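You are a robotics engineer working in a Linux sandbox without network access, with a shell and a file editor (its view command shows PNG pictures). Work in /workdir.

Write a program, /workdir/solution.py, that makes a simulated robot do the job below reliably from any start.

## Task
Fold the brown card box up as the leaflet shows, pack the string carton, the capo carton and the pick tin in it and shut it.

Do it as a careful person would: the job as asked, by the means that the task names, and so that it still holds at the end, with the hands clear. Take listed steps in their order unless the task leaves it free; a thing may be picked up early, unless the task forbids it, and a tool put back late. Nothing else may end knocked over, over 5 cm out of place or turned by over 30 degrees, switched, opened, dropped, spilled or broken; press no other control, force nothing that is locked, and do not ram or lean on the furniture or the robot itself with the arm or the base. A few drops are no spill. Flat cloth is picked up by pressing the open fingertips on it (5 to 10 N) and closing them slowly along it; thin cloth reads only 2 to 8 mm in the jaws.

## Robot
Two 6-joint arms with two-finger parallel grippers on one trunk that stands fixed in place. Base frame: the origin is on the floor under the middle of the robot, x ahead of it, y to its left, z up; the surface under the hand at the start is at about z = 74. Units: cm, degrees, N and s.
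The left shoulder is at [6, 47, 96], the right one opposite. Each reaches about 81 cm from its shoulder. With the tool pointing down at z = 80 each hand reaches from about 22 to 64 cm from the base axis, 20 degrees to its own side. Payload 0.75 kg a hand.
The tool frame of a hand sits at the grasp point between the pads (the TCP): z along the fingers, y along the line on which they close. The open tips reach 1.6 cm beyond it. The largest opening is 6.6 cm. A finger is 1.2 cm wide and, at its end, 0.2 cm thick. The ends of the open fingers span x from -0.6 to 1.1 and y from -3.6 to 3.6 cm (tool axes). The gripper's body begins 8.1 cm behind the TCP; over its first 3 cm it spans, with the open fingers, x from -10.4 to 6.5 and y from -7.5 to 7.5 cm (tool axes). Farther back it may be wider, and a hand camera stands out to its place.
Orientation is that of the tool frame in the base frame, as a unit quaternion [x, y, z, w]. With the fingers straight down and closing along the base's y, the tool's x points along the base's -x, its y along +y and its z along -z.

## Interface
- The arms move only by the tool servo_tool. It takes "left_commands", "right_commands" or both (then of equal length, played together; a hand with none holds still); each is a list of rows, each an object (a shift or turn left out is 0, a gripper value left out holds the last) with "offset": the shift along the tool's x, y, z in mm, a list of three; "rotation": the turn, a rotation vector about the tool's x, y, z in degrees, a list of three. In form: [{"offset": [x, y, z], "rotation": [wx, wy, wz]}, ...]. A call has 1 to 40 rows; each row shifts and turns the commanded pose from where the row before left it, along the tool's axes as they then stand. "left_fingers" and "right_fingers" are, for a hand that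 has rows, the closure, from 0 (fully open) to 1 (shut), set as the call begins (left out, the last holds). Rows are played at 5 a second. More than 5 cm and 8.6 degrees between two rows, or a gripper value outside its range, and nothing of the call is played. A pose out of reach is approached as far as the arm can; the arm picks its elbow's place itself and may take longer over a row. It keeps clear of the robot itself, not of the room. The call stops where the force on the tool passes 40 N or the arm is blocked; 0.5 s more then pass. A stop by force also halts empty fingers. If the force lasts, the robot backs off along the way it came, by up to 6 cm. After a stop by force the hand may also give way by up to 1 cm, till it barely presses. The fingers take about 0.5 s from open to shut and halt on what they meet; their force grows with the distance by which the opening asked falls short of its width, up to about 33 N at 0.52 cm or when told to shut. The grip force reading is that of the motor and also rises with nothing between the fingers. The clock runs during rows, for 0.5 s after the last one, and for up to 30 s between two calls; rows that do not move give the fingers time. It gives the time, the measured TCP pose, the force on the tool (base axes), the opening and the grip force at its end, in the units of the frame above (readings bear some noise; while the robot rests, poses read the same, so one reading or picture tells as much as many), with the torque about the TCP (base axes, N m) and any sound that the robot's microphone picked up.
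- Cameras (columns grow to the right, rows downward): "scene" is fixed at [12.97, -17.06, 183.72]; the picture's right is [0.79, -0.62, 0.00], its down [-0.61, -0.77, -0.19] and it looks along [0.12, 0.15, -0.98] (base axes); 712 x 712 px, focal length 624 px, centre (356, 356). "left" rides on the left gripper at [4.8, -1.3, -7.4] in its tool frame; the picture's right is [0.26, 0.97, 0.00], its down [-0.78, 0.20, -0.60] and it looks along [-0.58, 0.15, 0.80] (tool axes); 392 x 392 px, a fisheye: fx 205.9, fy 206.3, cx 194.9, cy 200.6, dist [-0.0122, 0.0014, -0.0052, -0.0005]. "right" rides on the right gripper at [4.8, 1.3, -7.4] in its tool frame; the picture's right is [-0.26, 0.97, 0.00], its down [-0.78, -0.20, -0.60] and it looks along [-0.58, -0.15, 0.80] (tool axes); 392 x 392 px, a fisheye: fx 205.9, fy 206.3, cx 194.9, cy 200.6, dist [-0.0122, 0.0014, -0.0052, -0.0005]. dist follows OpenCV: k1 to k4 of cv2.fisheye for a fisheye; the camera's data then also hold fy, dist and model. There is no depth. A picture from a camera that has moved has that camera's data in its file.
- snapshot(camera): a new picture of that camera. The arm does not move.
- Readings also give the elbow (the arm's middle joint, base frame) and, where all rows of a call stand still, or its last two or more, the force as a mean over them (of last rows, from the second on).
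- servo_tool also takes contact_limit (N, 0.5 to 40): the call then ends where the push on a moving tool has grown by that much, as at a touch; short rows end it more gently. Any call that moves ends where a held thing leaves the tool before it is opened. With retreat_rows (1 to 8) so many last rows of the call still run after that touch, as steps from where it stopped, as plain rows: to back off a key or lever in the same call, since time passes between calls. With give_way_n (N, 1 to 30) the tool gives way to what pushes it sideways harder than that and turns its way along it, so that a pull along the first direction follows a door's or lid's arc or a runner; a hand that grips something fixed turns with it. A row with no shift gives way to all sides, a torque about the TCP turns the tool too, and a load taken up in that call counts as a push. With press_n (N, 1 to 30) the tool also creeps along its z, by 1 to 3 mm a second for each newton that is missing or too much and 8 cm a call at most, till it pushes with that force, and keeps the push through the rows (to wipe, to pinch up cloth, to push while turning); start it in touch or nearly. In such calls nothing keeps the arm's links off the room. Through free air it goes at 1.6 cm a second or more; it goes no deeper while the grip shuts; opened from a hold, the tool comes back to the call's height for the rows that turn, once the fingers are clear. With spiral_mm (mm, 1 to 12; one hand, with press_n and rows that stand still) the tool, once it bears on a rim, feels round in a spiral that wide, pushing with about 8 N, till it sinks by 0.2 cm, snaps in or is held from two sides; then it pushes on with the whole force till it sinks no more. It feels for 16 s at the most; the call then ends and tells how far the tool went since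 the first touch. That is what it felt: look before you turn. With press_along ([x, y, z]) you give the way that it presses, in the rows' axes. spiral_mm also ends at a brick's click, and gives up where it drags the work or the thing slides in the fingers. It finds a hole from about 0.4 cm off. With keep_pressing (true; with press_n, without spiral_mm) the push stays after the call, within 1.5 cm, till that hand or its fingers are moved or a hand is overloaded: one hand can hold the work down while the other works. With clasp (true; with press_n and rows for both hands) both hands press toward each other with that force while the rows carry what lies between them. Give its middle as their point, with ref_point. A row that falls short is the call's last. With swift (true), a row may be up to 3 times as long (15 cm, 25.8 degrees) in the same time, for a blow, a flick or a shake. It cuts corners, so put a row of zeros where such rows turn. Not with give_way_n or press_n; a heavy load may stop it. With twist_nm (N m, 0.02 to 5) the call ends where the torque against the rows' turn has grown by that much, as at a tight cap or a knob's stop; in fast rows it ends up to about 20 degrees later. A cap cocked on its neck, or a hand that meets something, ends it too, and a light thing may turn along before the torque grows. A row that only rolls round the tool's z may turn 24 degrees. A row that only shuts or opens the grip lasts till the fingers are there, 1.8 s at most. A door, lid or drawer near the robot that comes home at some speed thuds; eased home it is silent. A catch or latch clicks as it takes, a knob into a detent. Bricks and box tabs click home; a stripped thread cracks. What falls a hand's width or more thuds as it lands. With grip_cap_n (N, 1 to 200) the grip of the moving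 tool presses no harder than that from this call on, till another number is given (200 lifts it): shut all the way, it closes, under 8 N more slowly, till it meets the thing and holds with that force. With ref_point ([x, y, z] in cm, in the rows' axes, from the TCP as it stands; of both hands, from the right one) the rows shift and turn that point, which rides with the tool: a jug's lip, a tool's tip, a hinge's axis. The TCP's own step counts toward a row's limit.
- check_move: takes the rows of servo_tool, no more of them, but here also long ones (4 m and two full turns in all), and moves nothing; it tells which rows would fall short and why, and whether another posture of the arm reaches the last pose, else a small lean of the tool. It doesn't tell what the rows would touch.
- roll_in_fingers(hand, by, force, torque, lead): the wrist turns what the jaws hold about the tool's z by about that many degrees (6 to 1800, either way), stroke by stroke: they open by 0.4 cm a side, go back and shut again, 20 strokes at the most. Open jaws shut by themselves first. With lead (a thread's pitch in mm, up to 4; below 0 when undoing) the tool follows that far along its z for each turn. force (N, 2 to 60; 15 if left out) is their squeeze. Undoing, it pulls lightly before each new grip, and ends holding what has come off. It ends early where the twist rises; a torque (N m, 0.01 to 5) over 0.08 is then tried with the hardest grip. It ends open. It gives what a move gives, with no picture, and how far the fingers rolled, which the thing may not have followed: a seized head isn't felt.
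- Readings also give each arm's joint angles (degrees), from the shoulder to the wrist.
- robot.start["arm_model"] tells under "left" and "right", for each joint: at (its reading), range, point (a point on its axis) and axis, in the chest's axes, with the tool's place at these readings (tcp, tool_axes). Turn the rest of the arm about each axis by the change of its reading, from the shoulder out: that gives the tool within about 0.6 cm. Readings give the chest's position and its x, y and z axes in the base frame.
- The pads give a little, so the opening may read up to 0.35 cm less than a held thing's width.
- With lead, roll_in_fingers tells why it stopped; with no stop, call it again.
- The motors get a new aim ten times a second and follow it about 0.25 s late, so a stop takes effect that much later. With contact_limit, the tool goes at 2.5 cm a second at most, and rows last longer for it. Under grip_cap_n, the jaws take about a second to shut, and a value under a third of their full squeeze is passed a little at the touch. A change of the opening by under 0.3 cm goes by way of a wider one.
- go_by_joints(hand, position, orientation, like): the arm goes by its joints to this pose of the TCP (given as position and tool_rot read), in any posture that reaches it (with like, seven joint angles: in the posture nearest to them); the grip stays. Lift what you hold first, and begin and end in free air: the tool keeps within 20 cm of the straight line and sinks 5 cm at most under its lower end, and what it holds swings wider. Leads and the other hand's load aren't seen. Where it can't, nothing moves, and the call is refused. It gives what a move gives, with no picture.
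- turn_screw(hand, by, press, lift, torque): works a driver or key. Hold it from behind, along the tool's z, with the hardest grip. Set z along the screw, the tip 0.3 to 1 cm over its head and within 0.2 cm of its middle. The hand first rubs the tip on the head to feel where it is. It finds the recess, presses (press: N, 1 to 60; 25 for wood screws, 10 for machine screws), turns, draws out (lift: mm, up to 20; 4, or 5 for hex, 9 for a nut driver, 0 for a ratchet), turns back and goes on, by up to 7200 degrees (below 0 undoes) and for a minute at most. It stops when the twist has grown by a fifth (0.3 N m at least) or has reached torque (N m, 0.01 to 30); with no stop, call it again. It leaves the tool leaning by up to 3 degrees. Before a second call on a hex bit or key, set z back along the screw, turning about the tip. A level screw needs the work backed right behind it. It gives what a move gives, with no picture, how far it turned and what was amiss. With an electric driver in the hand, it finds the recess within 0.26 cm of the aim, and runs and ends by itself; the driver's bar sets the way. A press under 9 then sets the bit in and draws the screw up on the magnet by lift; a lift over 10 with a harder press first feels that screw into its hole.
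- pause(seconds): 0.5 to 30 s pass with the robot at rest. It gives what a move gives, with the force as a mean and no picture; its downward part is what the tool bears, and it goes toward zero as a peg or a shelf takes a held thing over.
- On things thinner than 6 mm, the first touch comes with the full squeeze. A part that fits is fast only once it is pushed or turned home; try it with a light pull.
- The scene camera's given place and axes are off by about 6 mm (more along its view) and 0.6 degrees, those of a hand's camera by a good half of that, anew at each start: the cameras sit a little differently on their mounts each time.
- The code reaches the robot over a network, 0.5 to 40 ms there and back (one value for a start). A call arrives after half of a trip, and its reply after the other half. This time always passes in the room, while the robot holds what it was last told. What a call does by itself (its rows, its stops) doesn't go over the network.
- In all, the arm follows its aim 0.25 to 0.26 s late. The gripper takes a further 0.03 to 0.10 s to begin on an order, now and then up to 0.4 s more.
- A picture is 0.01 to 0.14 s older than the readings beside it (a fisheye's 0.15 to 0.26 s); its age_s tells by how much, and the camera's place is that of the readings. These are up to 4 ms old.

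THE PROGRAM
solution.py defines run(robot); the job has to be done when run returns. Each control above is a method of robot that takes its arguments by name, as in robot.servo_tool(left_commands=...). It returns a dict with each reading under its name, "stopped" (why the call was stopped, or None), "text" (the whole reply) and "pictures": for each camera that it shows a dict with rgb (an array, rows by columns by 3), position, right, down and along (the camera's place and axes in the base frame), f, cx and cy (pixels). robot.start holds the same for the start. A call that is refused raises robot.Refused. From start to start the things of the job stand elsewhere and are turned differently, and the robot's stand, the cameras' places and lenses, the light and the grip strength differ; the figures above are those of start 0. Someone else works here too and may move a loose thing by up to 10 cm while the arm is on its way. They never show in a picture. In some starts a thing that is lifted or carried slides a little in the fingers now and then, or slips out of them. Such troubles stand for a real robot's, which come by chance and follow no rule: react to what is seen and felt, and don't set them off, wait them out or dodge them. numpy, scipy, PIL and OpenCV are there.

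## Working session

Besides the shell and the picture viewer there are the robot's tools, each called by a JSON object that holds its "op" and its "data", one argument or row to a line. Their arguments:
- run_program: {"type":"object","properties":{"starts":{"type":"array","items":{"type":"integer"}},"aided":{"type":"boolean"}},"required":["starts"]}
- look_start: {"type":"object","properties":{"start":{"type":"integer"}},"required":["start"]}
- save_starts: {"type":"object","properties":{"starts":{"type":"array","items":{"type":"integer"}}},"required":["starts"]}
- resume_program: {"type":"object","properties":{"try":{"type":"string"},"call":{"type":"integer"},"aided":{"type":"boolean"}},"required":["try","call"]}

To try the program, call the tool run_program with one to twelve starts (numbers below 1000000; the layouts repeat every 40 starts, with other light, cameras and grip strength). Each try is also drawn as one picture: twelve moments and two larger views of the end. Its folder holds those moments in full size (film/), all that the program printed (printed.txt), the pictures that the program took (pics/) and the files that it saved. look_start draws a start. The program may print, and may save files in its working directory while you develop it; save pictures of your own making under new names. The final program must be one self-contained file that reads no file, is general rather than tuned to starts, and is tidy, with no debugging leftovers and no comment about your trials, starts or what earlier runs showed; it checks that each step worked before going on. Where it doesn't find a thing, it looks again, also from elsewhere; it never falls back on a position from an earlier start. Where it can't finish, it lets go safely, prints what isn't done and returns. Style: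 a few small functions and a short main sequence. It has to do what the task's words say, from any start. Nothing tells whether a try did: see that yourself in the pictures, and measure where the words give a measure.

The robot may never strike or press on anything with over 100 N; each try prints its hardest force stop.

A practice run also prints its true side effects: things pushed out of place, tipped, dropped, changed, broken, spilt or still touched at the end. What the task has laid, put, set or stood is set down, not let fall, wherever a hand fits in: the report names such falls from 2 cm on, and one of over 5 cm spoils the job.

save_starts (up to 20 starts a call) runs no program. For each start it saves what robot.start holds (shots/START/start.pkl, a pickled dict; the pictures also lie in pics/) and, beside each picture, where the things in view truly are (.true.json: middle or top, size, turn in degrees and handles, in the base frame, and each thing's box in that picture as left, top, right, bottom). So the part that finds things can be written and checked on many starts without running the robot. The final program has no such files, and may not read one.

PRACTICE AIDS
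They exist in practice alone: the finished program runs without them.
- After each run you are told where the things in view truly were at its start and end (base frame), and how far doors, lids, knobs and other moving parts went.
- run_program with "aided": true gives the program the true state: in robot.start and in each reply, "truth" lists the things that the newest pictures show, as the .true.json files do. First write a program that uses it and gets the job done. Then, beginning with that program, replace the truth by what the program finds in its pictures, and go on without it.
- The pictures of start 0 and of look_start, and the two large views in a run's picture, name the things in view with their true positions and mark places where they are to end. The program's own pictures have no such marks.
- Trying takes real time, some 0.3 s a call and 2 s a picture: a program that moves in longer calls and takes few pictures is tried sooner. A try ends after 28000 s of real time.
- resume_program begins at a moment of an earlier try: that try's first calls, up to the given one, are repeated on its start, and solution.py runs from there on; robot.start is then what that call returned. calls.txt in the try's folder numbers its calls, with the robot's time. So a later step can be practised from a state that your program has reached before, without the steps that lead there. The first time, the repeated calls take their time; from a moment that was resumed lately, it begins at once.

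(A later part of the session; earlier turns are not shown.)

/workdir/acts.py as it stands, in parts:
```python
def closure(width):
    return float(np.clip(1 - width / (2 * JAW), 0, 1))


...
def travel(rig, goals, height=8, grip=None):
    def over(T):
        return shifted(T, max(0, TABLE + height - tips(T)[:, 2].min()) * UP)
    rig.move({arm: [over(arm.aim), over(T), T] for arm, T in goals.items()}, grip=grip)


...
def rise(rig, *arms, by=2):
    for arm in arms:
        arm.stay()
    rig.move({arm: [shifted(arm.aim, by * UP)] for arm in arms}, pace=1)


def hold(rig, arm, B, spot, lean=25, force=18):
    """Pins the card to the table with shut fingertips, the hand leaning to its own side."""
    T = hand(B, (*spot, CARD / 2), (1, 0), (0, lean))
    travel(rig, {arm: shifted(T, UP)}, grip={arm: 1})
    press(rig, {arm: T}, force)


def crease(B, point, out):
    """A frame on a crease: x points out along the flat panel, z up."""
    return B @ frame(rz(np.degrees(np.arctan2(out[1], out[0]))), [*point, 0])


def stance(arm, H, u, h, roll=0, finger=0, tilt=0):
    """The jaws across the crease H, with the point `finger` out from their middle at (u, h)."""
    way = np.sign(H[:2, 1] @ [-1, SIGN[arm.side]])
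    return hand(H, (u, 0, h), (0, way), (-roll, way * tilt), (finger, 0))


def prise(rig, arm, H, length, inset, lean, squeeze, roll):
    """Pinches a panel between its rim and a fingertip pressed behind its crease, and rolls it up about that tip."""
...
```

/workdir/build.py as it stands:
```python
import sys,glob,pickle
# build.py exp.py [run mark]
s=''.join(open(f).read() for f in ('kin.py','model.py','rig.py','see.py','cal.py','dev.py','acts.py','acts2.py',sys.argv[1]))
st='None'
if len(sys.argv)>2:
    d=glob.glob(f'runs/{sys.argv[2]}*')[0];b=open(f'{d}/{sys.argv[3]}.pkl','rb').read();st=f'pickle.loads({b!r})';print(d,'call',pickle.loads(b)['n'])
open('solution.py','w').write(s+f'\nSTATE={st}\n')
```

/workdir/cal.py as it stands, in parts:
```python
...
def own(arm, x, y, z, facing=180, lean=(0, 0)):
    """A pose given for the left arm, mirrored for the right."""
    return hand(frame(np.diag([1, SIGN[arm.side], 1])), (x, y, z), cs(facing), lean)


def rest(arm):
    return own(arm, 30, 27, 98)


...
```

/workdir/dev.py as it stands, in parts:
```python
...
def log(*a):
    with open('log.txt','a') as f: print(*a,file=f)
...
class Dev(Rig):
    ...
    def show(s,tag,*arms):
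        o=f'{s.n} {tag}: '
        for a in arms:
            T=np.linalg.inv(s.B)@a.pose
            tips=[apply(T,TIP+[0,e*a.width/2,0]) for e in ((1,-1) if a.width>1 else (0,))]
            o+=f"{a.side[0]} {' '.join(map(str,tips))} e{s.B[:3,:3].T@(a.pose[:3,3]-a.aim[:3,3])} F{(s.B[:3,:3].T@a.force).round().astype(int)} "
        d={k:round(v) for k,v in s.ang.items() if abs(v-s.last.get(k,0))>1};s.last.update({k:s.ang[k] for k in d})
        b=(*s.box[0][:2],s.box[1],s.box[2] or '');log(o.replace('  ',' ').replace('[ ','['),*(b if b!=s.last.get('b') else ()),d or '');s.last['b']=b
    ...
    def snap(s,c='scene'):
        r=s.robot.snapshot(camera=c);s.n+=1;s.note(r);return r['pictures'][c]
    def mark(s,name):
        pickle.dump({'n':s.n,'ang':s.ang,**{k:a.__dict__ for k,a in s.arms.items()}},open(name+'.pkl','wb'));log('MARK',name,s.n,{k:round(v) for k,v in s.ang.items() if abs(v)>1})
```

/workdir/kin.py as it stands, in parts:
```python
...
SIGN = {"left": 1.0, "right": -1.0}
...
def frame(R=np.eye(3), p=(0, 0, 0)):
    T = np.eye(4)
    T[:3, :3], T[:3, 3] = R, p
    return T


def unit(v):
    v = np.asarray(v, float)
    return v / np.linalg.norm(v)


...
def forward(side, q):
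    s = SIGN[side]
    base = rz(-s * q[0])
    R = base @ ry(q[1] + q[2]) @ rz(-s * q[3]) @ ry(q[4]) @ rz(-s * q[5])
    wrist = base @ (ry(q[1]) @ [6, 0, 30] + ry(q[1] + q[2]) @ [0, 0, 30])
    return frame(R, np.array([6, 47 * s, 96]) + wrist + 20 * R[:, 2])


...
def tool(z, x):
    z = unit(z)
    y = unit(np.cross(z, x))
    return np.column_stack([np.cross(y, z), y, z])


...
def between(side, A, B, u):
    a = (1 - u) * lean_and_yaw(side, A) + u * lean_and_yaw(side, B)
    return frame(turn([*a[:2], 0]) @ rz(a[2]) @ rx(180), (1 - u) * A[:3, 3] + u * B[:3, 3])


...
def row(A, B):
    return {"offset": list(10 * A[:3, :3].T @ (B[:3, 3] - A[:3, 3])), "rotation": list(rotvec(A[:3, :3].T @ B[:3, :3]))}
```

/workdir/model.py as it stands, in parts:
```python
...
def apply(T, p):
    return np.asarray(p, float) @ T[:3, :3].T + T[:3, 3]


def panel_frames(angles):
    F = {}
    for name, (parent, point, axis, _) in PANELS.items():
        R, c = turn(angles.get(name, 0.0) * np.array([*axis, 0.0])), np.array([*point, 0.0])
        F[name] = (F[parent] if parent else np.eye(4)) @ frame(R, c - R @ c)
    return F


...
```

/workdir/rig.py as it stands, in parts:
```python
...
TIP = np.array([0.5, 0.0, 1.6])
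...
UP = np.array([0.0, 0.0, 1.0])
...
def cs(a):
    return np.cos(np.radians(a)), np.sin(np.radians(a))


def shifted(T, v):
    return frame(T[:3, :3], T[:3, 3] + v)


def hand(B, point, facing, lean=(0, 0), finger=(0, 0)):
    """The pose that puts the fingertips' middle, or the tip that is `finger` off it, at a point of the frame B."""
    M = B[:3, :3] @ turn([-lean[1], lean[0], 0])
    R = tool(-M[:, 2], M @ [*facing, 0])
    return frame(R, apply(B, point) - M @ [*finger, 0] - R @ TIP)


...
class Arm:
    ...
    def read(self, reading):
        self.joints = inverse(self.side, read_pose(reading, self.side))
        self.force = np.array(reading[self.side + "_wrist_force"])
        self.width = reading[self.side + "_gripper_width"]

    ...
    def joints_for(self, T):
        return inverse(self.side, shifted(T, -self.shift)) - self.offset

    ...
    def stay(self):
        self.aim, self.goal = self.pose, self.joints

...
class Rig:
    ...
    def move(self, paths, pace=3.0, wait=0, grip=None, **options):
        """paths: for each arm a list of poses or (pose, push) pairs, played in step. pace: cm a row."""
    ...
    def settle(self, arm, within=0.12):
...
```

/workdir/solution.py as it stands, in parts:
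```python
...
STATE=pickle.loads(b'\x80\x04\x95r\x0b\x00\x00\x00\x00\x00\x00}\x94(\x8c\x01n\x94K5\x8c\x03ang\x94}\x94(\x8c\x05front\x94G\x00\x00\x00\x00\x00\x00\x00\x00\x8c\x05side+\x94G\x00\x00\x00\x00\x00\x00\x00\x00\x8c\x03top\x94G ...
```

```bash
cd /workdir
cat > acts2.py <<'EOF'

def peg(arm, E, a, r, off, height=5.0, tilt=15, depth=1.5):
    """Shut fingertips beside an ear that stands at the angle a round the upright axis of E."""
    c, s = cs(a)
    way = np.sign(E[:2, 0] @ [-1, SIGN[arm.side]])
    T = hand(E, (r * c + off * s, r * s - off * c, height), (way, 0), (way * tilt, 0))
    return shifted(T, depth * T[:3, 2])
def corner(B,s,e):
    return B@frame(np.column_stack([(0,e,0),(-s,0,0),(0,0,1)]),(9.65*s,8.31*e,0))
def fold_ear(rig,arm,E,angle=150,seconds=6):
    def at(a,F=1):
        c,s=cs(a)
        return peg(arm,E,a,3.9,0.85),F*0.012*max(a,0)*E[:3,:3]@[-s,c,0]
    travel(rig,{arm:at(-38)[0]},grip={arm:1})
    for aa in ((-15,0,20,40),(60,75,90),(105,120),(135,angle)):
        rig.move({arm:[at(a) for a in aa]},pace=1);rig.show(f'ear {aa[-1]}',arm)
    rig.settle(arm)
    rig.move({arm:[(arm.aim,arm.push)]},wait=int(seconds*5));rig.show('held',arm)
    rig.move({arm:[at(a,0) for a in (135,120,105,90,70)]+[shifted(at(65)[0],3.5*UP)]},pace=1.5);rig.show('let go',arm)
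EOF
cat > e15.py <<'EOF'
def run(robot):
    g=Dev(robot,STATE);L,R=g.L,g.R;g.snap();g.show('start',L,R)
    rise(g,R);hold(g,R,g.B,(0,16),force=12)
    fold_ear(g,L,corner(g.B,1,-1));g.snap()
    T=R.aim;d=np.array([-4.0,0,0])
    g.move({R:[(R.aim,-10*UP),(shifted(T,d),-10*UP+unit(d)*4)]},pace=0.5);g.snap();g.show('dragged',R)
    fold_ear(g,L,corner(g.B,-1,-1),160);g.snap()
    g.mark('fears')
EOF
python3 build.py e15.py 027 sides
```

```text
runs/027_start32 call 130
```

{"op": "resume_program", "data": {
  "try": "027_start32",
  "call": 130,
  "aided": true
}}

```text
start 32: the program ran to its end; ended at 308 s after 28 calls; force stops 0; side effects: order box lid is still touched; picture: runs/028_start32/film.png
truly, at the start (base frame, cm): brown card box middle [35.5, 6.3, 74.1], turned 168.0 degrees; string carton middle [36.6, -40.9, 74.8], turned -72.0 degrees; brown card box inside top [35.5, 6.1, 74.3], turned 168.0 degrees; capo carton middle [50.9, -27.3, 74.8], turned -43.0 degrees; pick tin middle [30.6, 34.7, 74.8], turned -61.0 degrees; brown card box front wall middle [37.8, 17.4, 74.1], turned to -0.0 degrees (shut 90.0, open 0.0); brown card box right side middle [23.5, 8.8, 74.1], turned to 0.0 degrees (shut 90.0, open 0.0); brown card box wall top middle [38.4, 20.3, 74.1], turned to -0.0 degrees (shut 90.0, open 0.0); brown card box right front ear middle [25.8, 19.8, 74.1], turned to -0.0 degrees (shut 90.0, open 0.0); brown card box back wall middle [33.2, -4.8, 74.1], turned to -0.0 degrees (shut 90.0, open 0.0); brown card box left side middle [47.6, 3.8, 74.1], turned to 0.0 degrees (shut 90.0, open 0.0); brown card box inner wall middle [39.0, 23.2, 74.1], turned to -0.0 degrees (shut 90.0, open 0.0); brown card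 box lid middle [31.0, -15.4, 74.1], turned to 0.0 degrees (shut 90.0, open 0.0); brown card box left front ear middle [49.8, 14.8, 74.1], turned to -0.0 degrees (shut 90.0, open 0.0); brown card box right lid wing middle [19.9, -13.5, 74.1], turned to 0.0 degrees (shut 90.0, open 0.0); brown card box right back ear middle [21.2, -2.3, 74.1], turned to 0.0 degrees (shut 90.0, open 0.0)
truly, at the end (base frame, cm): brown card box middle [35.2, 7.1, 74.1], turned 168.0 degrees; string carton middle [36.6, -40.9, 74.8], turned -72.0 degrees; brown card box inside top [35.2, 6.9, 74.3], turned 168.0 degrees; capo carton middle [50.9, -27.3, 74.8], turned -43.0 degrees; pick tin middle [30.6, 34.7, 74.8], turned -61.0 degrees; brown card box lid middle [30.6, -14.6, 74.1], turned to 0.0 degrees (shut 90.0, open 0.0); brown card box back wall middle [32.9, -4.0, 74.1], turned to -0.0 degrees (shut 90.0, open 0.0); brown card box left front ear middle [47.0, 16.1, 76.8], turned to 2.2 degrees (shut 90.0, open 0.0); brown card box left side middle [44.8, 5.0, 76.8], turned to 87.2 degrees (shut 90.0, open 0.0); brown card box left back ear middle [43.1, -6.0, 76.8], turned to -13.1 degrees (shut 90.0, open 0.0); brown card box front wall middle [37.6, 18.2, 74.2], turned to 0.0 degrees (shut 90.0, open 0.0); brown card box left lid wing middle [41.6, -17.2, 74.2], turned to 0.2 degrees (shut 90.0, open 0.0); brown card box right lid wing middle [19.5, -12.5, 74.2], turned to 0.8 degrees (shut 90.0, open 0.0); brown card box right back ear middle [22.3, -1.4, 76.8], turned to -23.7 degrees (shut 90.0, open 0.0); brown card box wall top middle [38.2, 21.1, 74.2], turned to 1.1 degrees (shut 90.0, open 0.0); brown card box inner wall middle [38.8, 24.0, 74.3], turned to 1.2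 degrees (shut 90.0, open 0.0)
truly, parts that move: brown card box front wall turns from 90 (shut) to 0 (open) degrees: -0 at the start, -5.6 to 0.2 on the way, 0 at the end; brown card box right side turns from 90 (shut) to 0 (open) degrees: 0 at the start, 0 to 151.6 on the way, 89.2 at the end; brown card box wall top turns from 90 (shut) to 0 (open) degrees: -0 at the start, -0 to 1.9 on the way, 1.1 at the end; brown card box right front ear turns from 90 (shut) to 0 (open) degrees: -0 at the start, -47.5 to 8.9 on the way, -0.6 at the end; brown card box back wall turns from 90 (shut) to 0 (open) degrees: -0 at the start, -0.1 to 1.3 on the way, -0 at the end; brown card box left side turns from 90 (shut) to 0 (open) degrees: 0 at the start, 0 to 147.4 on the way, 87.2 at the end; brown card box inner wall turns from 90 (shut) to 0 (open) degrees: -0 at the start, -0 to 2.3 on the way, 1.2 at the end; brown card box lid turns from 90 (shut) to 0 (open) degrees: 0 at the start, -0.1 to 0.1 on the way, 0 at the end
```

```bash
cd /workdir && ./L
```

```text
131 start: l [4.63 -6.04 6.81] [11.2 -6.06 6.8 ] e[-0.02 -0.33 -0.45] F[0 0 -5] r [-2.01 5.39 0.1 ] e[-0.13 -0.17 -0.06] F[3 7 25]  39.1 6.9 169.0  {'side+': 90, 'fear+': -24, 'side-': 86, 'fear-': -14, 'bear+': -24, 'be
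137 ear 40: l [8.13 -11.83  3.05] e[0.31 -0.36 -0.5 ] F[9 -5 2]  38.9 6.7 169.0 1 {'front': -3, 'side+': 114, 'fear+': 9, 'inner': 1}
138 ear 90: l [7.17 -8.45 3.16] e[0.3  0.03 -0.39] F[8 -4 3]  39.7 6.6 167.0  {'front': 0, 'side+': 132, 'fear+': 0}
139 ear 120: l [7.21 -6.35 3.13] e[0.31 0.07 -0.42] F[7 -5 4]  
140 ear 150: l [8.24 -4.56 2.99] e[0.29 0.08 -0.56] F[-5 3 -1]  {'side+': 121}
143 held: l [7.85 -4.65 3.63] e[-0.06 0.02 0.08] F[4 -1 0]  
144 let go: l [7.31 -10.26  7.16] e[-0.42 -0.27 0.11] F[1 0 -4]  39.8 6.6 167.0  {'side+': 90}
  ! wrist right [ 50.3  31.1 114.8  45.3  13.9  18.9]
147 dragged: r [0.5 16.31 0.15] e[-0.49 -0.11 0.03] F[-7 -3 8]  36.9 6.5 165.0  
149 ear 40: l [-8.75 -12.32  3.61] e[-0.64 -0.93 0.06] F[-13  2 -3]  36.7 6.6 165.0  {'side-': 99, 'fear-': 14}
150 ear 90: l [-7.81 -10.12  3.94] e[-1.14 -1.47 0.39] F[-12  0 -2]  36.2 6.7 166.0 1 {'front': -6, 'top': 2, 'back': 1, 'side-': 116, 'inner': 2}
151 ear 120: l [-7.65 -7.34 3.83] e[-0.82 -0.73 0.28] F[8 -6 2]  36.1 6.7 166.0  {'front': 0, 'back': 0, 'side-': 121, 'fear-': 1}
152 ear 160: l [-9.27 -5.29 3.67] e[-0.82 -0.88 0.12] F[9 -5 2]  {'side-': 104}
156 held: l [-8.51 -4.14 3.77] e[0.07 0.14 0.22] F[4 -4 1]  36.0 6.8 166.0  {'side-': 112}
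157 let go: l [-8.2 -9.27 7.12] e[0.6 0.47 0.07] F[0 1 -4]  35.2 7.1 168.0  {'side-': 87, 'inner': 1, 'fear-': 2}
MARK fears 158 {'side+': 89, 'top': 1, 'side-': 87, 'inner': 1, 'fear-': 2, 'bear+': -24, 'bear-': -13}
```

```bash
cd /workdir
cat > acts2.py <<'EOF'

def ear_grip(B, name, angle, side=86, r=4.3, h=3.2):
    s, e = (1 if name[-1] == "+" else -1), (1 if name[0] == "b" else -1)
    F = B @ panel_frames({"side" + name[-1]: side, name: angle})[name]
    way = np.sign(s * B[0, 0])
    R = tool(F[:3, :3] @ [-s, 0, 0], F[:3, :3] @ [0, e * way, 0])
    return frame(R, apply(F, (s * (9.65 + h), e * (8.31 + r), 0)) - R @ TIP)
def fold_ear(rig,arm,B,name,angle=150,seconds=6):
    travel(rig,{arm:ear_grip(B,name,0)},grip={arm:0});rig.settle(arm);rig.show('at',arm)
    rig.move({arm:[arm.aim]},grip={arm:1},grip_cap_n=20,wait=4);rig.show(f'gripped {arm.width}',arm)
    for aa in ((15,30,45),(60,75,90),(105,120,135,angle)):
        rig.move({arm:[ear_grip(B,name,a) for a in aa]},pace=1.5);rig.show(f'ear {aa[-1]} w{arm.width}',arm)
    rig.move({arm:[arm.aim]},wait=int(seconds*5));rig.show('held',arm)
    rig.move({arm:[ear_grip(B,name,a) for a in (135,120,105,90)]},pace=1.5)
    rig.move({arm:[arm.aim,arm.aim,shifted(arm.aim,4*UP)]},grip={arm:closure(2.5)},grip_cap_n=200);rig.show('let go',arm)
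def drag(g,arm,d,force=10):
    d=np.array([*d,0.]);T=arm.aim
    g.move({arm:[(T,-force*UP),(shifted(T,d),-force*UP+unit(d)*0.4*force)]},pace=0.5);arm.stay();g.move({arm:[(arm.aim,-force*UP)]});g.snap();g.show('dragged',arm)
EOF
cat > e15.py <<'EOF'
def run(robot):
    g=Dev(robot,STATE);L,R=g.L,g.R;g.snap();g.show('start',L,R)
    rise(g,R);hold(g,R,g.B,(0,17),lean=12,force=12);g.snap()
    fold_ear(g,L,g.B,'fear+');g.snap()
    drag(g,R,(-3,0))
    fold_ear(g,L,g.B,'fear-');g.snap()
    g.mark('fears')
    rise(g,R);travel(g,{R:own(R,33,20,86)})
    hold(g,L,g.B,(0,-17),lean=-12,force=12);g.snap()
    fold_ear(g,R,g.B,'bear-',153);g.snap()
    fold_ear(g,R,g.B,'bear+',153);g.snap()
    g.mark('ears')
EOF
python3 build.py e15.py 027 sides
```

```text
runs/027_start32 call 130
```

{"op": "resume_program", "data": {
  "try": "027_start32",
  "call": 130,
  "aided": true
}}

```text
start 32: the program ran to its end; ended at 386 s after 56 calls; force stops 0; side effects: none; picture: runs/029_start32/film.png
truly, at the start (base frame, cm): brown card box middle [35.5, 6.3, 74.1], turned 168.0 degrees; string carton middle [36.6, -40.9, 74.8], turned -72.0 degrees; brown card box inside top [35.5, 6.1, 74.3], turned 168.0 degrees; capo carton middle [50.9, -27.3, 74.8], turned -43.0 degrees; pick tin middle [30.6, 34.7, 74.8], turned -61.0 degrees; brown card box front wall middle [37.8, 17.4, 74.1], turned to -0.0 degrees (shut 90.0, open 0.0); brown card box right side middle [23.5, 8.8, 74.1], turned to 0.0 degrees (shut 90.0, open 0.0); brown card box wall top middle [38.4, 20.3, 74.1], turned to -0.0 degrees (shut 90.0, open 0.0); brown card box right front ear middle [25.8, 19.8, 74.1], turned to -0.0 degrees (shut 90.0, open 0.0); brown card box back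 wall middle [33.2, -4.8, 74.1], turned to -0.0 degrees (shut 90.0, open 0.0); brown card box left side middle [47.6, 3.8, 74.1], turned to 0.0 degrees (shut 90.0, open 0.0); brown card box inner wall middle [39.0, 23.2, 74.1], turned to -0.0 degrees (shut 90.0, open 0.0); brown card box lid middle [31.0, -15.4, 74.1], turned to 0.0 degrees (shut 90.0, open 0.0); brown card box left front ear middle [49.8, 14.8, 74.1], turned to -0.0 degrees (shut 90.0, open 0.0); brown card box right lid wing middle [19.9, -13.5, 74.1], turned to 0.0 degrees (shut 90.0, open 0.0); brown card box right back ear middle [21.2, -2.3, 74.1], turned to 0.0 degrees (shut 90.0, open 0.0)
truly, at the end (base frame, cm): brown card box middle [36.9, 6.3, 74.2], turned 167.0 degrees; string carton middle [36.6, -40.9, 74.8], turned -72.0 degrees; brown card box inside top [36.8, 6.2, 74.3], turned 167.0 degrees; capo carton middle [50.9, -27.3, 74.8], turned -43.0 degrees; pick tin middle [30.6, 34.7, 74.8], turned -61.0 degrees; brown card box inner wall middle [40.8, 23.2, 74.1], turned to 0.4 degrees (shut 90.0, open 0.0); brown card box wall top middle [40.1, 20.3, 74.2], turned to -0.4 degrees (shut 90.0, open 0.0); brown card box front wall middle [39.4, 17.4, 74.2], turned to -0.0 degrees (shut 90.0, open 0.0); brown card box right back ear middle [23.7, -1.9, 76.7], turned to -23.7 degrees (shut 90.0, open 0.0); brown card box left front ear middle [45.5, 13.0, 77.0], turned to 88.1 degrees (shut 90.0, open 0.0); brown card box back wall middle [34.3, -4.7, 74.1], turned to 0.0 degrees (shut 90.0, open 0.0); brown card box right front ear middle [32.1, 16.1, 77.0], turned to 87.7 degrees (shut 90.0, open 0.0); brown card box right side middle [27.3, 8.6, 76.8], turned to 86.7 degrees (shut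 90.0, open 0.0); brown card box left back ear middle [41.7, -3.3, 77.0], turned to 89.5 degrees (shut 90.0, open 0.0); brown card box lid middle [31.9, -15.2, 74.1], turned to -0.0 degrees (shut 90.0, open 0.0); brown card box right lid wing middle [20.8, -13.0, 74.2], turned to 0.4 degrees (shut 90.0, open 0.0)
truly, parts that move: brown card box front wall turns from 90 (shut) to 0 (open) degrees: -0 at the start, -4.4 to 0.1 on the way, -0 at the end; brown card box right side turns from 90 (shut) to 0 (open) degrees: 0 at the start, 0 to 89.5 on the way, 86.7 at the end; brown card box wall top turns from 90 (shut) to 0 (open) degrees: -0 at the start, -0.4 to 2.1 on the way, -0.4 at the end; brown card box right front ear turns from 90 (shut) to 0 (open) degrees: -0 at the start, -23.8 to 149.4 on the way, 87.7 at the end; brown card box back wall turns from 90 (shut) to 0 (open) degrees: -0 at the start, -1.6 to 0.1 on the way, 0 at the end; brown card box left side turns from 90 (shut) to 0 (open) degrees: 0 at the start, 0 to 86.8 on the way, 86.7 at the end; brown card box inner wall turns from 90 (shut) to 0 (open) degrees: -0 at the start, -0 to 3.1 on the way, 0.4 at the end; brown card box lid turns from 90 (shut) to 0 (open) degrees: 0 at the start, -0.6 to 0.3 on the way, -0 at the end
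```

```bash
cd /workdir && ./L
```

```text
131 start: l [4.63 -6.04 6.81] [11.2 -6.06 6.8 ] e[-0.02 -0.33 -0.45] F[0 0 -5] r [-2.01 5.39 0.1 ] e[-0.13 -0.17 -0.06] F[3 7 25]  39.1 6.9 169.0  {'side+': 90, 'fear+': -24, 'side-': 86, 'fear-': -14, 'bear+': -24, 'be
138 at: l [13.12 -12.64  2.87] [6.56 -12.67  3.34] e[-0.03 -0.05 -0.09] F[-6 3 -4]  38.8 6.7 169.0  
139 gripped 0.2: l [9.91 -12.69  3.11] e[0.04 -0.09 -0.08] F[-2 2 0]  {'side+': 85, 'fear+': -1}
140 ear 45 w0.24: l [6.85 -11.51  3.26] e[0.01 -0.17 -0.14] F[5 -5 5]  {'side+': 87, 'fear+': 44}
141 ear 90 w0.18: l [5.64 -8.53 3.28] e[-0.04 -0.25 -0.21] F[6 -6 6]  38.9 6.7 169.0  {'fear+': 89}
142 ear 150 w0.21: l [7.63 -4.89 3.16] e[-0.2 -0.33 -0.18] F[-3 3 -2]  {'side+': 88, 'fear+': 149}
143 held: l [7.72 -4.82 3.24] e[-0.14 -0.3 -0.11] F[-2 3 -3]  
145 let go: l [5.76 -9.59 7.27] [5.73 -7.07 7.28] e[0.02 -0.08 -0.22] F[1 -1 -4]  {'side+': 87, 'fear+': 88}
149 dragged: r [0.28 17.32 0.11] e[-0.  0.03 -0. ] F[-1 -2 9]  36.8 6.6 168.0  
152 at: l [-13.14 -12.65  2.87] [-6.57 -12.66  3.35] e[0.01 -0.04 -0.08] F[-4 1 -4]  
153 gripped 0.21: l [-9.96 -12.74  3.18] e[-0.1 -0.04 -0.01] F[-10  4  0]  36.8 6.5 167.0  {'fear-': -2}
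154 ear 45 w0.21: l [-6.88 -11.52  3.4 ] e[-0.15 -0.1  0. ] F[-11  5  1]  36.9 6.5 167.0  {'fear-': 44}
155 ear 90 w0.2: l [-5.62 -8.53 3.51] e[-0.16 -0.14 0.01] F[6 -3 0]  {'fear-': 89}
156 ear 150 w0.2: l [-7.75 -4.79 3.35] e[-0.14 -0.13 0.01] F[12 -8 1]  {'fear-': 150}
157 held: l [-7.79 -4.76 3.36] e[-0.17 -0.11 0.02] F[9 -6 1]  
159 let go: l [-5.61 -9.65 7.43] [-5.61 -7.16 7.44] e[-0.2  0.01 -0.05] F[0 1 -5]  {'fear-': 88}
MARK fears 160 {'side+': 87, 'fear+': 88, 'side-': 86, 'fear-': 88, 'bear+': -24, 'bear-': -13}
169 at: r [-6.61 12.6  3.44] [-13.15 12.57  2.98] e[0.06 0.03 0.01] F[-3 -6 -3]  36.9 6.3 167.0  
170 gripped 0.21: r [-9.94 12.55 3.26] e[0.02 -0.  0.07] F[-7 -10  0]  {'bear-': 0}
171 ear 45 w0.21: r [-6.86 11.28 3.51] e[0.05 -0.03 0.11] F[-1 -1 1]  {'bear-': 44}
172 ear 90 w0.18: r [-5.55 8.17 3.59] e[0.08 -0.11 0.1 ] F[3 7 3]  {'bear-': 90}
173 ear 153 w0.23: r [-7.89 4.22 3.96] e[0.1 -0.3  0.63] F[10 19 2]  36.9 6.4 167.0  {'front': -4, 'top': 2, 'back': -1, 'inner': 3, 'bear-': 152}
174 held: r [-7.9 4.2 4.1] e[0.07 -0.35 0.77] F[8 15 2]  36.9 6.4 167.0 1 
176 let go: r [-5.35 6.88 7.41] [-5.37 9.41 7.39] e[0.23 -0.16 -0.09] F[0 -1 -4]  36.9 6.3 167.0  {'front': 0, 'top': 0, 'back': 0, 'inner': 0, 'bear-': 90}
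  ! 178 stopped in row 17 (right hand): the arm was blocked (arm near the robot's body); the commanded pose is now the measured one
178 at: r [6.61 12.91 6.87] [13.15 12.95 6.43] e[0. 0. 0.] F[1 -1 -4]  
179 gripped 0.0: r [9.86 12.87 6.74] e[-0.02 -0.06 0.09] F[0 -3 -4]  
180 ear 45 w0.0: r [6.99 11.09 3.99] e[0.15 -0.24 0.58] F[3 8 2]  
181 ear 90 w0.0: r [5.52 7.97 4.25] e[-0.07 -0.32 0.76] F[2 9 2]  
182 ear 153 w0.0: r [7.93 4.21 4.03] e[0.  -0.25 0.7 ] F[2 12 1]  
183 held: r [7.98 4.17 4.03] e[0.05 -0.29 0.7 ] F[1 5 2]  
185 let go: r [5.58 6.65 8.16] [5.55 9.15 8.14] e[-0.02 -0.4  0.66] F[1 -1 -4]  
MARK ears 186 {'side+': 87, 'fear+': 88, 'side-': 87, 'fear-': 88, 'bear+': -24, 'bear-': 90}
```

```bash
cd /workdir
cat > e16.py <<'EOF'
def run(robot):
    g=Dev(robot,STATE);L,R=g.L,g.R
    first=True
    for arm in (R,L):
      for y in (2,-4,15):
        for facing,lean,h in ((90,(0,0),0.2),(90,(0,0),3.2),(90,(0,25),0.6),(180,(0,0),0.2),(180,(0,25),0.2),(280,(0,0),3.2),(10,(0,0),3.2)):
            P=[own(arm,x,y,74.14+h,facing,lean) for x in np.arange(32,15,-1.)]
            P=[between(arm.side,arm.aim,P[0],.5)]+P
            P=[forward(arm.side,arm.joints_for(T)) for T in P]
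            rows=[row(A,B) for A,B in zip([arm.command]+P,P)]
            r=robot.check_move(**{arm.side+'_commands':rows})
            import re
            t=r['text']
            if first: log(t[:600]);first=False
            m=re.search(r'rows? (\d+)',t)
            log(arm.side,y,facing,lean,h,'first bad x',34-int(m.group(1)) if m else None,t[m.end():m.end()+70].replace('\n',' ') if m else '')
EOF
python3 build.py e16.py 021 cal
```

```text
runs/021_start32 call 53
```

{"op": "resume_program", "data": {
  "try": "021_start32",
  "call": 53
}}

```text
start 32: the program ran to its end; ended at 105 s after 42 calls; force stops 0; side effects: none; picture: runs/030_start32/film.png
truly, at the start (base frame, cm): brown card box middle [35.5, 6.3, 74.1], turned 168.0 degrees; string carton middle [36.6, -40.9, 74.8], turned -72.0 degrees; brown card box inside top [35.5, 6.1, 74.3], turned 168.0 degrees; capo carton middle [50.9, -27.3, 74.8], turned -43.0 degrees; pick tin middle [30.6, 34.7, 74.8], turned -61.0 degrees; brown card box front wall middle [37.8, 17.4, 74.1], turned to -0.0 degrees (shut 90.0, open 0.0); brown card box right side middle [23.5, 8.8, 74.1], turned to 0.0 degrees (shut 90.0, open 0.0); brown card box wall top middle [38.4, 20.3, 74.1], turned to -0.0 degrees (shut 90.0, open 0.0); brown card box right front ear middle [25.8, 19.8, 74.1], turned to -0.0 degrees (shut 90.0, open 0.0); brown card box back wall middle [33.2, -4.8, 74.1], turned to -0.0 degrees (shut 90.0, open 0.0); brown card box left side middle [47.6, 3.8, 74.1], turned to 0.0 degrees (shut 90.0, open 0.0); brown card box inner wall middle [39.0, 23.2, 74.1], turned to -0.0 degrees (shut 90.0, open 0.0); brown card box lid middle [31.0, -15.4, 74.1], turned to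 0.0 degrees (shut 90.0, open 0.0); brown card box left front ear middle [49.8, 14.8, 74.1], turned to -0.0 degrees (shut 90.0, open 0.0); brown card box right lid wing middle [19.9, -13.5, 74.1], turned to 0.0 degrees (shut 90.0, open 0.0); brown card box right back ear middle [21.2, -2.3, 74.1], turned to 0.0 degrees (shut 90.0, open 0.0)
truly, at the end (base frame, cm): brown card box middle [35.5, 6.3, 74.2], turned 168.0 degrees; string carton middle [36.6, -40.9, 74.8], turned -72.0 degrees; brown card box inside top [35.5, 6.1, 74.3], turned 168.0 degrees; capo carton middle [50.9, -27.3, 74.8], turned -43.0 degrees; pick tin middle [30.6, 34.7, 74.8], turned -61.0 degrees; brown card box lid flap middle [28.9, -25.5, 74.1], turned to -0.0 degrees (shut 90.0, open 0.0); brown card box right front ear middle [25.8, 19.8, 74.2], turned to 0.0 degrees (shut 90.0, open 0.0); brown card box inner wall middle [39.0, 23.1, 74.2], turned to -0.0 degrees (shut 90.0, open 0.0); brown card box wall top middle [38.4, 20.3, 74.2], turned to -0.0 degrees (shut 90.0, open 0.0); brown card box lid middle [31.0, -15.4, 74.1], turned to 0.0 degrees (shut 90.0, open 0.0); brown card box front wall middle [37.8, 17.3, 74.2], turned to 0.0 degrees (shut 90.0, open 0.0); brown card box left lid wing middle [42.0, -18.0, 74.2], turned to 0.0 degrees (shut 90.0, open 0.0); brown card box right lid wing middle [19.9, -13.5, 74.2], turned to 0.0 degrees (shut 90.0, open 0.0); brown card box right side middle [23.5, 8.8, 74.2], turned to 0.0 degrees (shut 90.0, open 0.0); brown card box back wall middle [33.2, -4.8, 74.2], turned to -0.0 degrees (shut 90.0, open 0.0); brown card box left front ear middle [49.9, 14.8, 74.2], turned to 0.0 degrees (shut 90.0, open 0.0)
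truly, parts that move: brown card box front wall turns from 90 (shut) to 0 (open) degrees: -0 at the start, -0 to -0 on the way, 0 at the end; brown card box right side turns from 90 (shut) to 0 (open) degrees: 0 at the start, 0 to 0 on the way, 0 at the end; brown card box wall top turns from 90 (shut) to 0 (open) degrees: -0 at the start, -0 to -0 on the way, -0 at the end; brown card box right front ear turns from 90 (shut) to 0 (open) degrees: -0 at the start, -0 to -0 on the way, 0 at the end; brown card box back wall turns from 90 (shut) to 0 (open) degrees: -0 at the start, -0 to -0 on the way, -0 at the end; brown card box left side turns from 90 (shut) to 0 (open) degrees: 0 at the start, 0 to 0 on the way, 0 at the end; brown card box inner wall turns from 90 (shut) to 0 (open) degrees: -0 at the start, -0 to -0 on the way, -0 at the end; brown card box lid turns from 90 (shut) to 0 (open) degrees: 0 at the start, 0 to 0 on the way, 0 at the end
```

```bash
cd /workdir && cat $(ls -d runs/* | tail -1)/log.txt | cut -c1-600 | head -50
```

```text
right hand would fall short: row 9, 10, 11, 12, 13, 14, 15, 16, 17, 18 (row 9: the arm would meet the robot's body; short by 1.0 cm and 0.0 degrees; no clear posture reaches the last pose from here)
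right 2 90 (0, 0) 0.2 first bad x 25 , 10, 11, 12, 13, 14, 15, 16, 17, 18 (row 9: the arm would meet the ro
right 2 90 (0, 0) 3.2 first bad x 23 , 12, 13, 14, 15, 16, 17, 18 (row 11: the arm would meet the robot's b
right 2 90 (0, 25) 0.6 first bad x 25 , 10, 11, 12, 13, 14, 15, 16, 17, 18 (row 9: the arm would meet the ro
right 2 180 (0, 0) 0.2 first bad x 23 , 12, 13, 14, 15, 16, 17, 18 (row 11: the arm would meet the robot's b
right 2 180 (0, 25) 0.2 first bad x 23 , 12, 13, 14, 15, 16, 17, 18 (row 11: the arm would meet the robot's b
right 2 280 (0, 0) 3.2 first bad x 24 , 11, 12, 13, 14, 15, 16, 17, 18 (row 10: the arm would meet the robot
right 2 10 (0, 0) 3.2 first bad x 21 , 14, 15, 16, 17, 18 (row 13: the arm would meet the robot's body; sho
right -4 90 (0, 0) 0.2 first bad x 25 , 10, 11, 12, 13, 14, 15, 16, 17, 18 (row 9: the arm would meet the ro
right -4 90 (0, 0) 3.2 first bad x 23 , 12, 13, 14, 15, 16, 17, 18 (row 11: the arm would meet the robot's b
right -4 90 (0, 25) 0.6 first bad x 25 , 10, 11, 12, 13, 14, 15, 16, 17, 18 (row 9: the arm would meet the ro
right -4 180 (0, 0) 0.2 first bad x 23 , 12, 13, 14, 15, 16, 17, 18 (row 11: the arm would meet the robot's b
right -4 180 (0, 25) 0.2 first bad x 23 , 12, 13, 14, 15, 16, 17, 18 (row 11: the arm would meet the robot's b
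right -4 280 (0, 0) 3.2 first bad x 24 , 11, 12, 13, 14, 15, 16, 17, 18 (row 10: the arm would meet the robot
right -4 10 (0, 0) 3.2 first bad x 21 , 14, 15, 16, 17, 18 (row 13: the arm would meet the robot's body; sho
right 15 90 (0, 0) 0.2 first bad x 25 , 10, 11, 12, 13, 14, 15, 16, 17, 18 (row 9: the arm would meet the ro
right 15 90 (0, 0) 3.2 first bad x 23 , 12, 13, 14, 15, 16, 17, 18 (row 11: the arm would meet the robot's b
right 15 90 (0, 25) 0.6 first bad x 25 , 10, 11, 12, 13, 14, 15, 16, 17, 18 (row 9: the arm would meet the ro
right 15 180 (0, 0) 0.2 first bad x 23 , 12, 13, 14, 15, 16, 17, 18 (row 11: the arm would meet the robot's b
right 15 180 (0, 25) 0.2 first bad x 23 , 12, 13, 14, 15, 16, 17, 18 (row 11: the arm would meet the robot's b
right 15 280 (0, 0) 3.2 first bad x 24 , 11, 12, 13, 14, 15, 16, 17, 18 (row 10: the arm would meet the robot
right 15 10 (0, 0) 3.2 first bad x 21 , 14, 15, 16, 17, 18 (row 13: the arm would meet the robot's body; sho
left 2 90 (0, 0) 0.2 first bad x 25 , 10, 11, 12, 13, 14, 15, 16, 17, 18 (row 9: the arm would meet the ro
left 2 90 (0, 0) 3.2 first bad x 23 , 12, 13, 14, 15, 16, 17, 18 (row 11: the arm would meet the robot's b
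left 2 90 (0, 25) 0.6 first bad x 25 , 10, 11, 12, 13, 14, 15, 16, 17, 18 (row 9: the arm would meet the ro
left 2 180 (0, 0) 0.2 first bad x 22 , 13, 14, 15, 16, 17, 18 (row 12: the arm would meet the robot's body;
left 2 180 (0, 25) 0.2 first bad x 22 , 13, 14, 15, 16, 17, 18 (row 12: the arm would meet the robot's body;
left 2 280 (0, 0) 3.2 first bad x 23 , 12, 13, 14, 15, 16, 17, 18 (row 11: the arm would meet the robot's b
left 2 10 (0, 0) 3.2 first bad x 21 , 14, 15, 16, 17, 18 (row 13: the arm would meet the robot's body; sho
left -4 90 (0, 0) 0.2 first bad x 25 , 10, 11, 12, 13, 14, 15, 16, 17, 18 (row 9: the arm would meet the ro
left -4 90 (0, 0) 3.2 first bad x 23 , 12, 13, 14, 15, 16, 17, 18 (row 11: the arm would meet the robot's b
left -4 90 (0, 25) 0.6 first bad x 25 , 10, 11, 12, 13, 14, 15, 16, 17, 18 (row 9: the arm would meet the ro
left -4 180 (0, 0) 0.2 first bad x 22 , 13, 14, 15, 16, 17, 18 (row 12: the arm would meet the robot's body;
left -4 180 (0, 25) 0.2 first bad x 22 , 13, 14, 15, 16, 17, 18 (row 12: the arm would meet the robot's body;
left -4 280 (0, 0) 3.2 first bad x 23 , 12, 13, 14, 15, 16, 17, 18 (row 11: the arm would meet the robot's b
left -4 10 (0, 0) 3.2 first bad x 21 , 14, 15, 16, 17, 18 (row 13: the arm would meet the robot's body; sho
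left 15 90 (0, 0) 0.2 first bad x 25 , 10, 11, 12, 13, 14, 15, 16, 17, 18 (row 9: the arm would meet the ro
left 15 90 (0, 0) 3.2 first bad x 23 , 12, 13, 14, 15, 16, 17, 18 (row 11: the arm would meet the robot's b
left 15 90 (0, 25) 0.6 first bad x 25 , 10, 11, 12, 13, 14, 15, 16, 17, 18 (row 9: the arm would meet the ro
left 15 180 (0, 0) 0.2 first bad x 22 , 13, 14, 15, 16, 17, 18 (row 12: the arm would meet the robot's body;
left 15 180 (0, 25) 0.2 first bad x 22 , 13, 14, 15, 16, 17, 18 (row 12: the arm would meet the robot's body;
left 15 280 (0, 0) 3.2 first bad x 23 , 12, 13, 14, 15, 16, 17, 18 (row 11: the arm would meet the robot's b
left 15 10 (0, 0) 3.2 first bad x 21 , 14, 15, 16, 17, 18 (row 13: the arm would meet the robot's body; sho
```

```bash
cd /workdir
python3 - <<'EOF'
s=open('acts2.py').read()
s+='''
def close_front(rig,arm,B):
    H=crease(B,(0,-8.65),(0,-1))
    def at(u,h,lean,finger=0,push=(0,0)): return stance(arm,H,u,h,-lean,finger),H[:3,:3]@[push[0],0,push[1]]
    def go(tag,P,w=None,**k):
        ok=rig.move({arm:P},grip=None if w is None else {arm:closure(w)},**{'pace':0.8,**k});rig.show(f'{tag} w{arm.width}',arm)
    go('ready',[at(13,3,20),at(13,0.6,45)],0,pace=2)
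    go('under',[at(10.4,0.6,45)])
    for r,a in ((9.8,12),(9.4,28),(9.0,45),(8.7,65)): go(f'arc {a}',[at(r*cs(a)[0],r*cs(a)[1],45,0,(-2*cs(a)[1],2*cs(a)[0]))])
    go('lean',[at(3.7,7.9,60,0,(-2,0))])
    for w in (2.5,5): go('open',[at(3.7,7.9,60,-w/2,(-2,0))],w,pace=2)
    go('push',[at(3,4.1,60,2.5,(-3,0))])
    go('push',[at(0.1,4.2,60,2.5,(-6,0))],wait=25)
    rig.snap()
    for l,h in ((45,4.2),(30,4.1),(18,3.8),(10,3.2)): go(f'roll {l}',[at(0.1,h,l,2.5,(-4,-3))])
    for w,h in ((4,2.0),(3,1.2),(2,1.0)): go(f'down {h}',[at(0.1,h,10,w/2,(-2,-2))],w)
    rig.snap()
    rise(rig,rig.R);travel(rig,{rig.R:rest(rig.R)})
    go('upright',[at(0.1,1.2,0,1)])
    go('shut',[at(0.1,1.2,0,0.45)],0,wait=10)
    go('open',[at(0.1,1.2,0,0.45),at(0.1,1.2,0,0.45),at(0.1,9,0,0.45)],3,pace=2)
'''
open('acts2.py','w').write(s)
EOF
cat > e15.py <<'EOF'
def run(robot):
    g=Dev(robot,STATE);L,R=g.L,g.R;g.snap();g.show('start',L,R)
    drag(g,R,(2,-4))
    rise(g,R);travel(g,{R:own(R,33,24,86)})
    hold(g,L,g.B,(0,-17),lean=-12,force=12);g.snap()
    fold_ear(g,R,g.B,'bear-',154);g.snap()
    fold_ear(g,R,g.B,'bear+',154);g.snap()
    rise(g,L);travel(g,{R:own(R,33,24,86)})
    g.mark('ears')
    H=crease(g.B,(0,-14.62),(0,-1))
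    travel(g, {L: stance(L, H, 2.3, 2)}, grip={L: 0})
    prise(g, L, H, 5.25, 0.95, 2.5, 13, 19)
    prise(g, L, H, 5.25, 1.05, 0, 7, 38)
    g.move({L:[stance(L,H,6,3,-20)]});g.snap()
    hold(g,R,g.B,(0,4.5),lean=28);g.snap()
    g.mark('lifted')
    close_front(g,L,g.B);g.snap()
    g.mark('front')
EOF
python3 build.py e15.py 029 fears
```

```text
runs/029_start32 call 160
```

{"op": "resume_program", "data": {
  "try": "029_start32",
  "call": 160,
  "aided": true
}}

```text
start 32: the program ran to its end; ended at 489 s after 89 calls; force stops 0; side effects: none; picture: runs/031_start32/film.png
truly, at the start (base frame, cm): brown card box middle [35.5, 6.3, 74.1], turned 168.0 degrees; string carton middle [36.6, -40.9, 74.8], turned -72.0 degrees; brown card box inside top [35.5, 6.1, 74.3], turned 168.0 degrees; capo carton middle [50.9, -27.3, 74.8], turned -43.0 degrees; pick tin middle [30.6, 34.7, 74.8], turned -61.0 degrees; brown card box front wall middle [37.8, 17.4, 74.1], turned to -0.0 degrees (shut 90.0, open 0.0); brown card box right side middle [23.5, 8.8, 74.1], turned to 0.0 degrees (shut 90.0, open 0.0); brown card box wall top middle [38.4, 20.3, 74.1], turned to -0.0 degrees (shut 90.0, open 0.0); brown card box right front ear middle [25.8, 19.8, 74.1], turned to -0.0 degrees (shut 90.0, open 0.0); brown card box back wall middle [33.2, -4.8, 74.1], turned to -0.0 degrees (shut 90.0, open 0.0); brown card box left side middle [47.6, 3.8, 74.1], turned to 0.0 degrees (shut 90.0, open 0.0); brown card box inner wall middle [39.0, 23.2, 74.1], turned to -0.0 degrees (shut 90.0, open 0.0); brown card box lid middle [31.0, -15.4, 74.1], turned to 0.0 degrees (shut 90.0, open 0.0); brown card box left front ear middle [49.8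, 14.8, 74.1], turned to -0.0 degrees (shut 90.0, open 0.0); brown card box right lid wing middle [19.9, -13.5, 74.1], turned to 0.0 degrees (shut 90.0, open 0.0); brown card box right back ear middle [21.2, -2.3, 74.1], turned to 0.0 degrees (shut 90.0, open 0.0)
truly, at the end (base frame, cm): brown card box middle [38.4, 3.3, 74.1], turned 168.0 degrees; string carton middle [36.6, -40.9, 74.8], turned -72.0 degrees; brown card box inside top [38.4, 3.2, 74.3], turned 168.0 degrees; capo carton middle [50.9, -27.3, 74.8], turned -43.0 degrees; pick tin middle [30.6, 34.7, 74.8], turned -61.0 degrees; brown card box left front ear middle [46.9, 10.1, 77.0], turned to 88.4 degrees (shut 90.0, open 0.0); brown card box right front ear middle [33.4, 13.0, 77.0], turned to 87.5 degrees (shut 90.0, open 0.0); brown card box front wall middle [40.8, 14.4, 74.2], turned to 0.1 degrees (shut 90.0, open 0.0); brown card box wall top middle [41.4, 17.4, 74.2], turned to 1.0 degrees (shut 90.0, open 0.0); brown card box inner wall middle [42.0, 20.2, 74.2], turned to 0.4 degrees (shut 90.0, open 0.0); brown card box left side middle [48.1, 1.3, 76.8], turned to 86.0 degrees (shut 90.0, open 0.0); brown card box right side middle [28.8, 5.4, 76.8], turned to 86.1 degrees (shut 90.0, open 0.0); brown card box left back ear middle [43.5, -6.2, 77.0], turned to 89.8 degrees (shut 90.0, open 0.0); brown card box right back ear middle [30.0, -3.4, 77.0], turned to 89.6 degrees (shut 90.0, open 0.0); brown card box back wall middle [36.1, -7.7, 74.1], turned to 0.0 degrees (shut 90.0, open 0.0); brown card box lid flap middle [31.8, -28.4, 74.2], turned to 0.0 degrees (shut 90.0, open 0.0)
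truly, parts that move: brown card box front wall turns from 90 (shut) to 0 (open) degrees: -0 at the start, -1.2 to 0.1 on the way, 0.1 at the end; brown card box right side turns from 90 (shut) to 0 (open) degrees: 0 at the start, 0 to 89.5 on the way, 86.1 at the end; brown card box wall top turns from 90 (shut) to 0 (open) degrees: -0 at the start, -0.4 to 11.6 on the way, 1 at the end; brown card box right front ear turns from 90 (shut) to 0 (open) degrees: -0 at the start, -23.8 to 149.4 on the way, 87.5 at the end; brown card box back wall turns from 90 (shut) to 0 (open) degrees: -0 at the start, -0.6 to 0.2 on the way, 0 at the end; brown card box left side turns from 90 (shut) to 0 (open) degrees: 0 at the start, 0 to 86.3 on the way, 86 at the end; brown card box inner wall turns from 90 (shut) to 0 (open) degrees: -0 at the start, -0.9 to 12.1 on the way, 0.4 at the end; brown card box lid turns from 90 (shut) to 0 (open) degrees: 0 at the start, -0.1 to 0.3 on the way, -0 at the end
```

```bash
cd /workdir && ./L | grep -v ' ear [49]\| at:\|gripped'
```

```text
161 start: l [-5.66 -9.62 7.43] [-5.65 -7.13 7.44] e[-0.2  0.02 -0.05] F[0 1 -5] r [0.39 17.28 0.13] e[0.01 0.07 0.01] F[-1 -1 8]  36.9 6.5 167.0  {'side+': 87, 'fear+': 88, 'side-': 86, 'fear-': 89, 'bear+': -24, 'bear-
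164 dragged: r [0.1 17.72 0.09] e[-0.04 0.02 -0.01] F[1 1 9]  38.5 3.3 168.0  
178 ear 154 w0.2: r [-7.92 4.39 3.37] e[0.08 -0.05 0.04] F[7 12 2]  {'front': -1, 'bear-': 152}
179 held: r [-7.96 4.36 3.36] e[0.05 -0.07 0.03] F[5 8 2]  
181 let go: r [-5.52 7.  7.63] [-5.51 9.49 7.63] e[0.09 -0.05 0.14] F[-1 -1 -4]  {'bear-': 90}
190 ear 154 w0.21: r [7.81 4.27 3.34] e[-0.2 -0.16 0.02] F[2 7 1]  {'bear+': 152}
191 held: r [7.84 4.24 3.33] e[-0.16 -0.19 0. ] F[1 5 2]  
193 let go: r [5.45 6.99 7.64] [5.45 9.52 7.63] e[-0.13 -0.05 0.15] F[-1 -1 -3]  {'bear+': 90}
MARK ears 196 {'side+': 86, 'fear+': 88, 'side-': 86, 'fear-': 88, 'bear+': 90, 'bear-': 90}
202 shut w5.77: l [0.18 -19.86 -0.16] [0.2 -14.1  0.1] e[-0.  -0.27 0.01] F[4 -4 20]  38.4 3.6 168.0  
203 rolled w5.66: l [0.28 -19.48  1.93] [0.28 -14.11  0.13] e[0.07 0.09 -0. ] F[8 -11 28]  38.5 3.5 168.0  {'top': 12, 'inner': 12}
206 rest True: l [0.4 -20.24  1.09] [0.37 -13.68  1.09] e[0.06 0.17 -0.21] F[-8 4 -3]  38.5 3.4 168.0  {'top': 1, 'inner': -1}
213 shut w6.3: l [0.58 -19.88  0.05] [0.38 -13.59  0.12] e[0.03 0.07 -0.05] F[2 -1 16]  
214 rolled w4.58: l [0.43 -17.15  2.93] [0.37 -13.51  0.15] e[0.08 0.72 -0.47] F[1 -6 18]  {'inner': 0}
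217 rest False: l [0.05 -20.67  1.41] [-0.  -14.08  1.41] e[-0.27 -0.15 0.12] F[-8 4 -5]  38.5 3.3 168.0  
MARK lifted 223 {'side+': 86, 'top': 1, 'fear+': 88, 'side-': 86, 'fear-': 88, 'bear+': 90, 'bear-': 90}
224 ready w0.0: l [-0.16 -21.76  0.65] e[-0.16 -0.11 0.05] F[6 1 4]  38.6 3.5 168.0  
225 under w0.0: l [-0.28 -19.2  0.62] e[-0.27 -0.15 0.03] F[4 -1 3]  
226 arc 12 w0.0: l [-0.09 -18.25  2.15] e[-0.09 -0.02 0.11] F[-5 0 -6]  
227 arc 28 w0.0: l [-0.09 -16.78  4.7 ] e[-0.09 0.16 0.28] F[-7 0 -6]  
228 arc 45 w0.0: l [-0.02 -14.69  6.68] e[-0.04 0.32 0.31] F[1 -1 -4]  
229 arc 65 w0.0: l [0.04 -12.   8.26] e[0.03 0.33 0.37] F[1 -2 -4]  
230 lean w0.0: l [0.24 -11.84  8.14] e[0.21 0.51 0.24] F[-2 1 2]  
231 open w2.51: l [0.12 -13.06  6.09] [0.15 -11.82  8.27] e[0.18 0.53 0.35] F[-2 1 2]  
232 open w5.0: l [0.14 -14.35  3.79] [0.18 -11.87  8.14] e[0.21 0.49 0.22] F[5 0 3]  
233 push w5.0: l [0.19 -11.05  4.28] [0.24 -8.56 8.62] e[0.24 0.6 0.18] F[2 -1 -4]  
234 push w5.0: l [0.52 -7.22 4.41] [0.62 -4.76 8.75] e[0.5 1.4 0.21] F[5 -1 2]  38.7 3.6 168.0  
236 roll 45 w5.0: l [0.51 -7.8  3.95] [0.58 -4.28 7.5 ] e[0.47 0.83 -0.25] F[0 -1 -4]  
237 roll 30 w5.0: l [0.59 -7.72 3.92] [0.68 -3.4  6.45] e[0.57 0.91 -0.17] F[1 0 -4]  
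238 roll 18 w5.0: l [0.67 -7.72 3.67] [0.76 -2.98 5.24] e[0.65 0.9 -0.13] F[7 -5 2]  
239 roll 10 w5.0: l [0.71 -7.69 3.1 ] [0.78 -2.77 4.02] e[0.68 0.93 -0.08] F[8 -6 1]  
240 down 2.0 w3.95: l [0.28 -8.  2.01] [0.31 -4.11 2.73] e[0.25 0.6 0.02] F[-2 2 2]  
241 down 1.2 w3.0: l [0.28 -8.03 1.2 ] [0.32 -5.08 1.72] e[0.25 0.6 0. ] F[-1 1 3]  
242 down 1.0 w2.01: l [0.35 -8.21 0.79] [0.37 -6.23 1.14] e[0.31 0.43 -0.21] F[-4 4 0]  
246 upright w2.01: l [-0.29 -9.04 1.36] [-0.29 -7.03 1.37] e[-0.12 -0.05 0.16] F[8 -7 2]  38.4 3.3 168.0  
247 shut w0.02: l [-0.37 -8.52 1.26] e[-0.17 0.02 0.06] F[-8 6 -4]  
248 open w3.0: l [-0.26 -10.2  9.17] [-0.25 -7.2  9.15] e[-0.07 -0.16 0.16] F[0 0 -4]  
MARK front 249 {'side+': 86, 'fear+': 88, 'side-': 86, 'fear-': 88, 'bear+': 90, 'bear-': 90}
```

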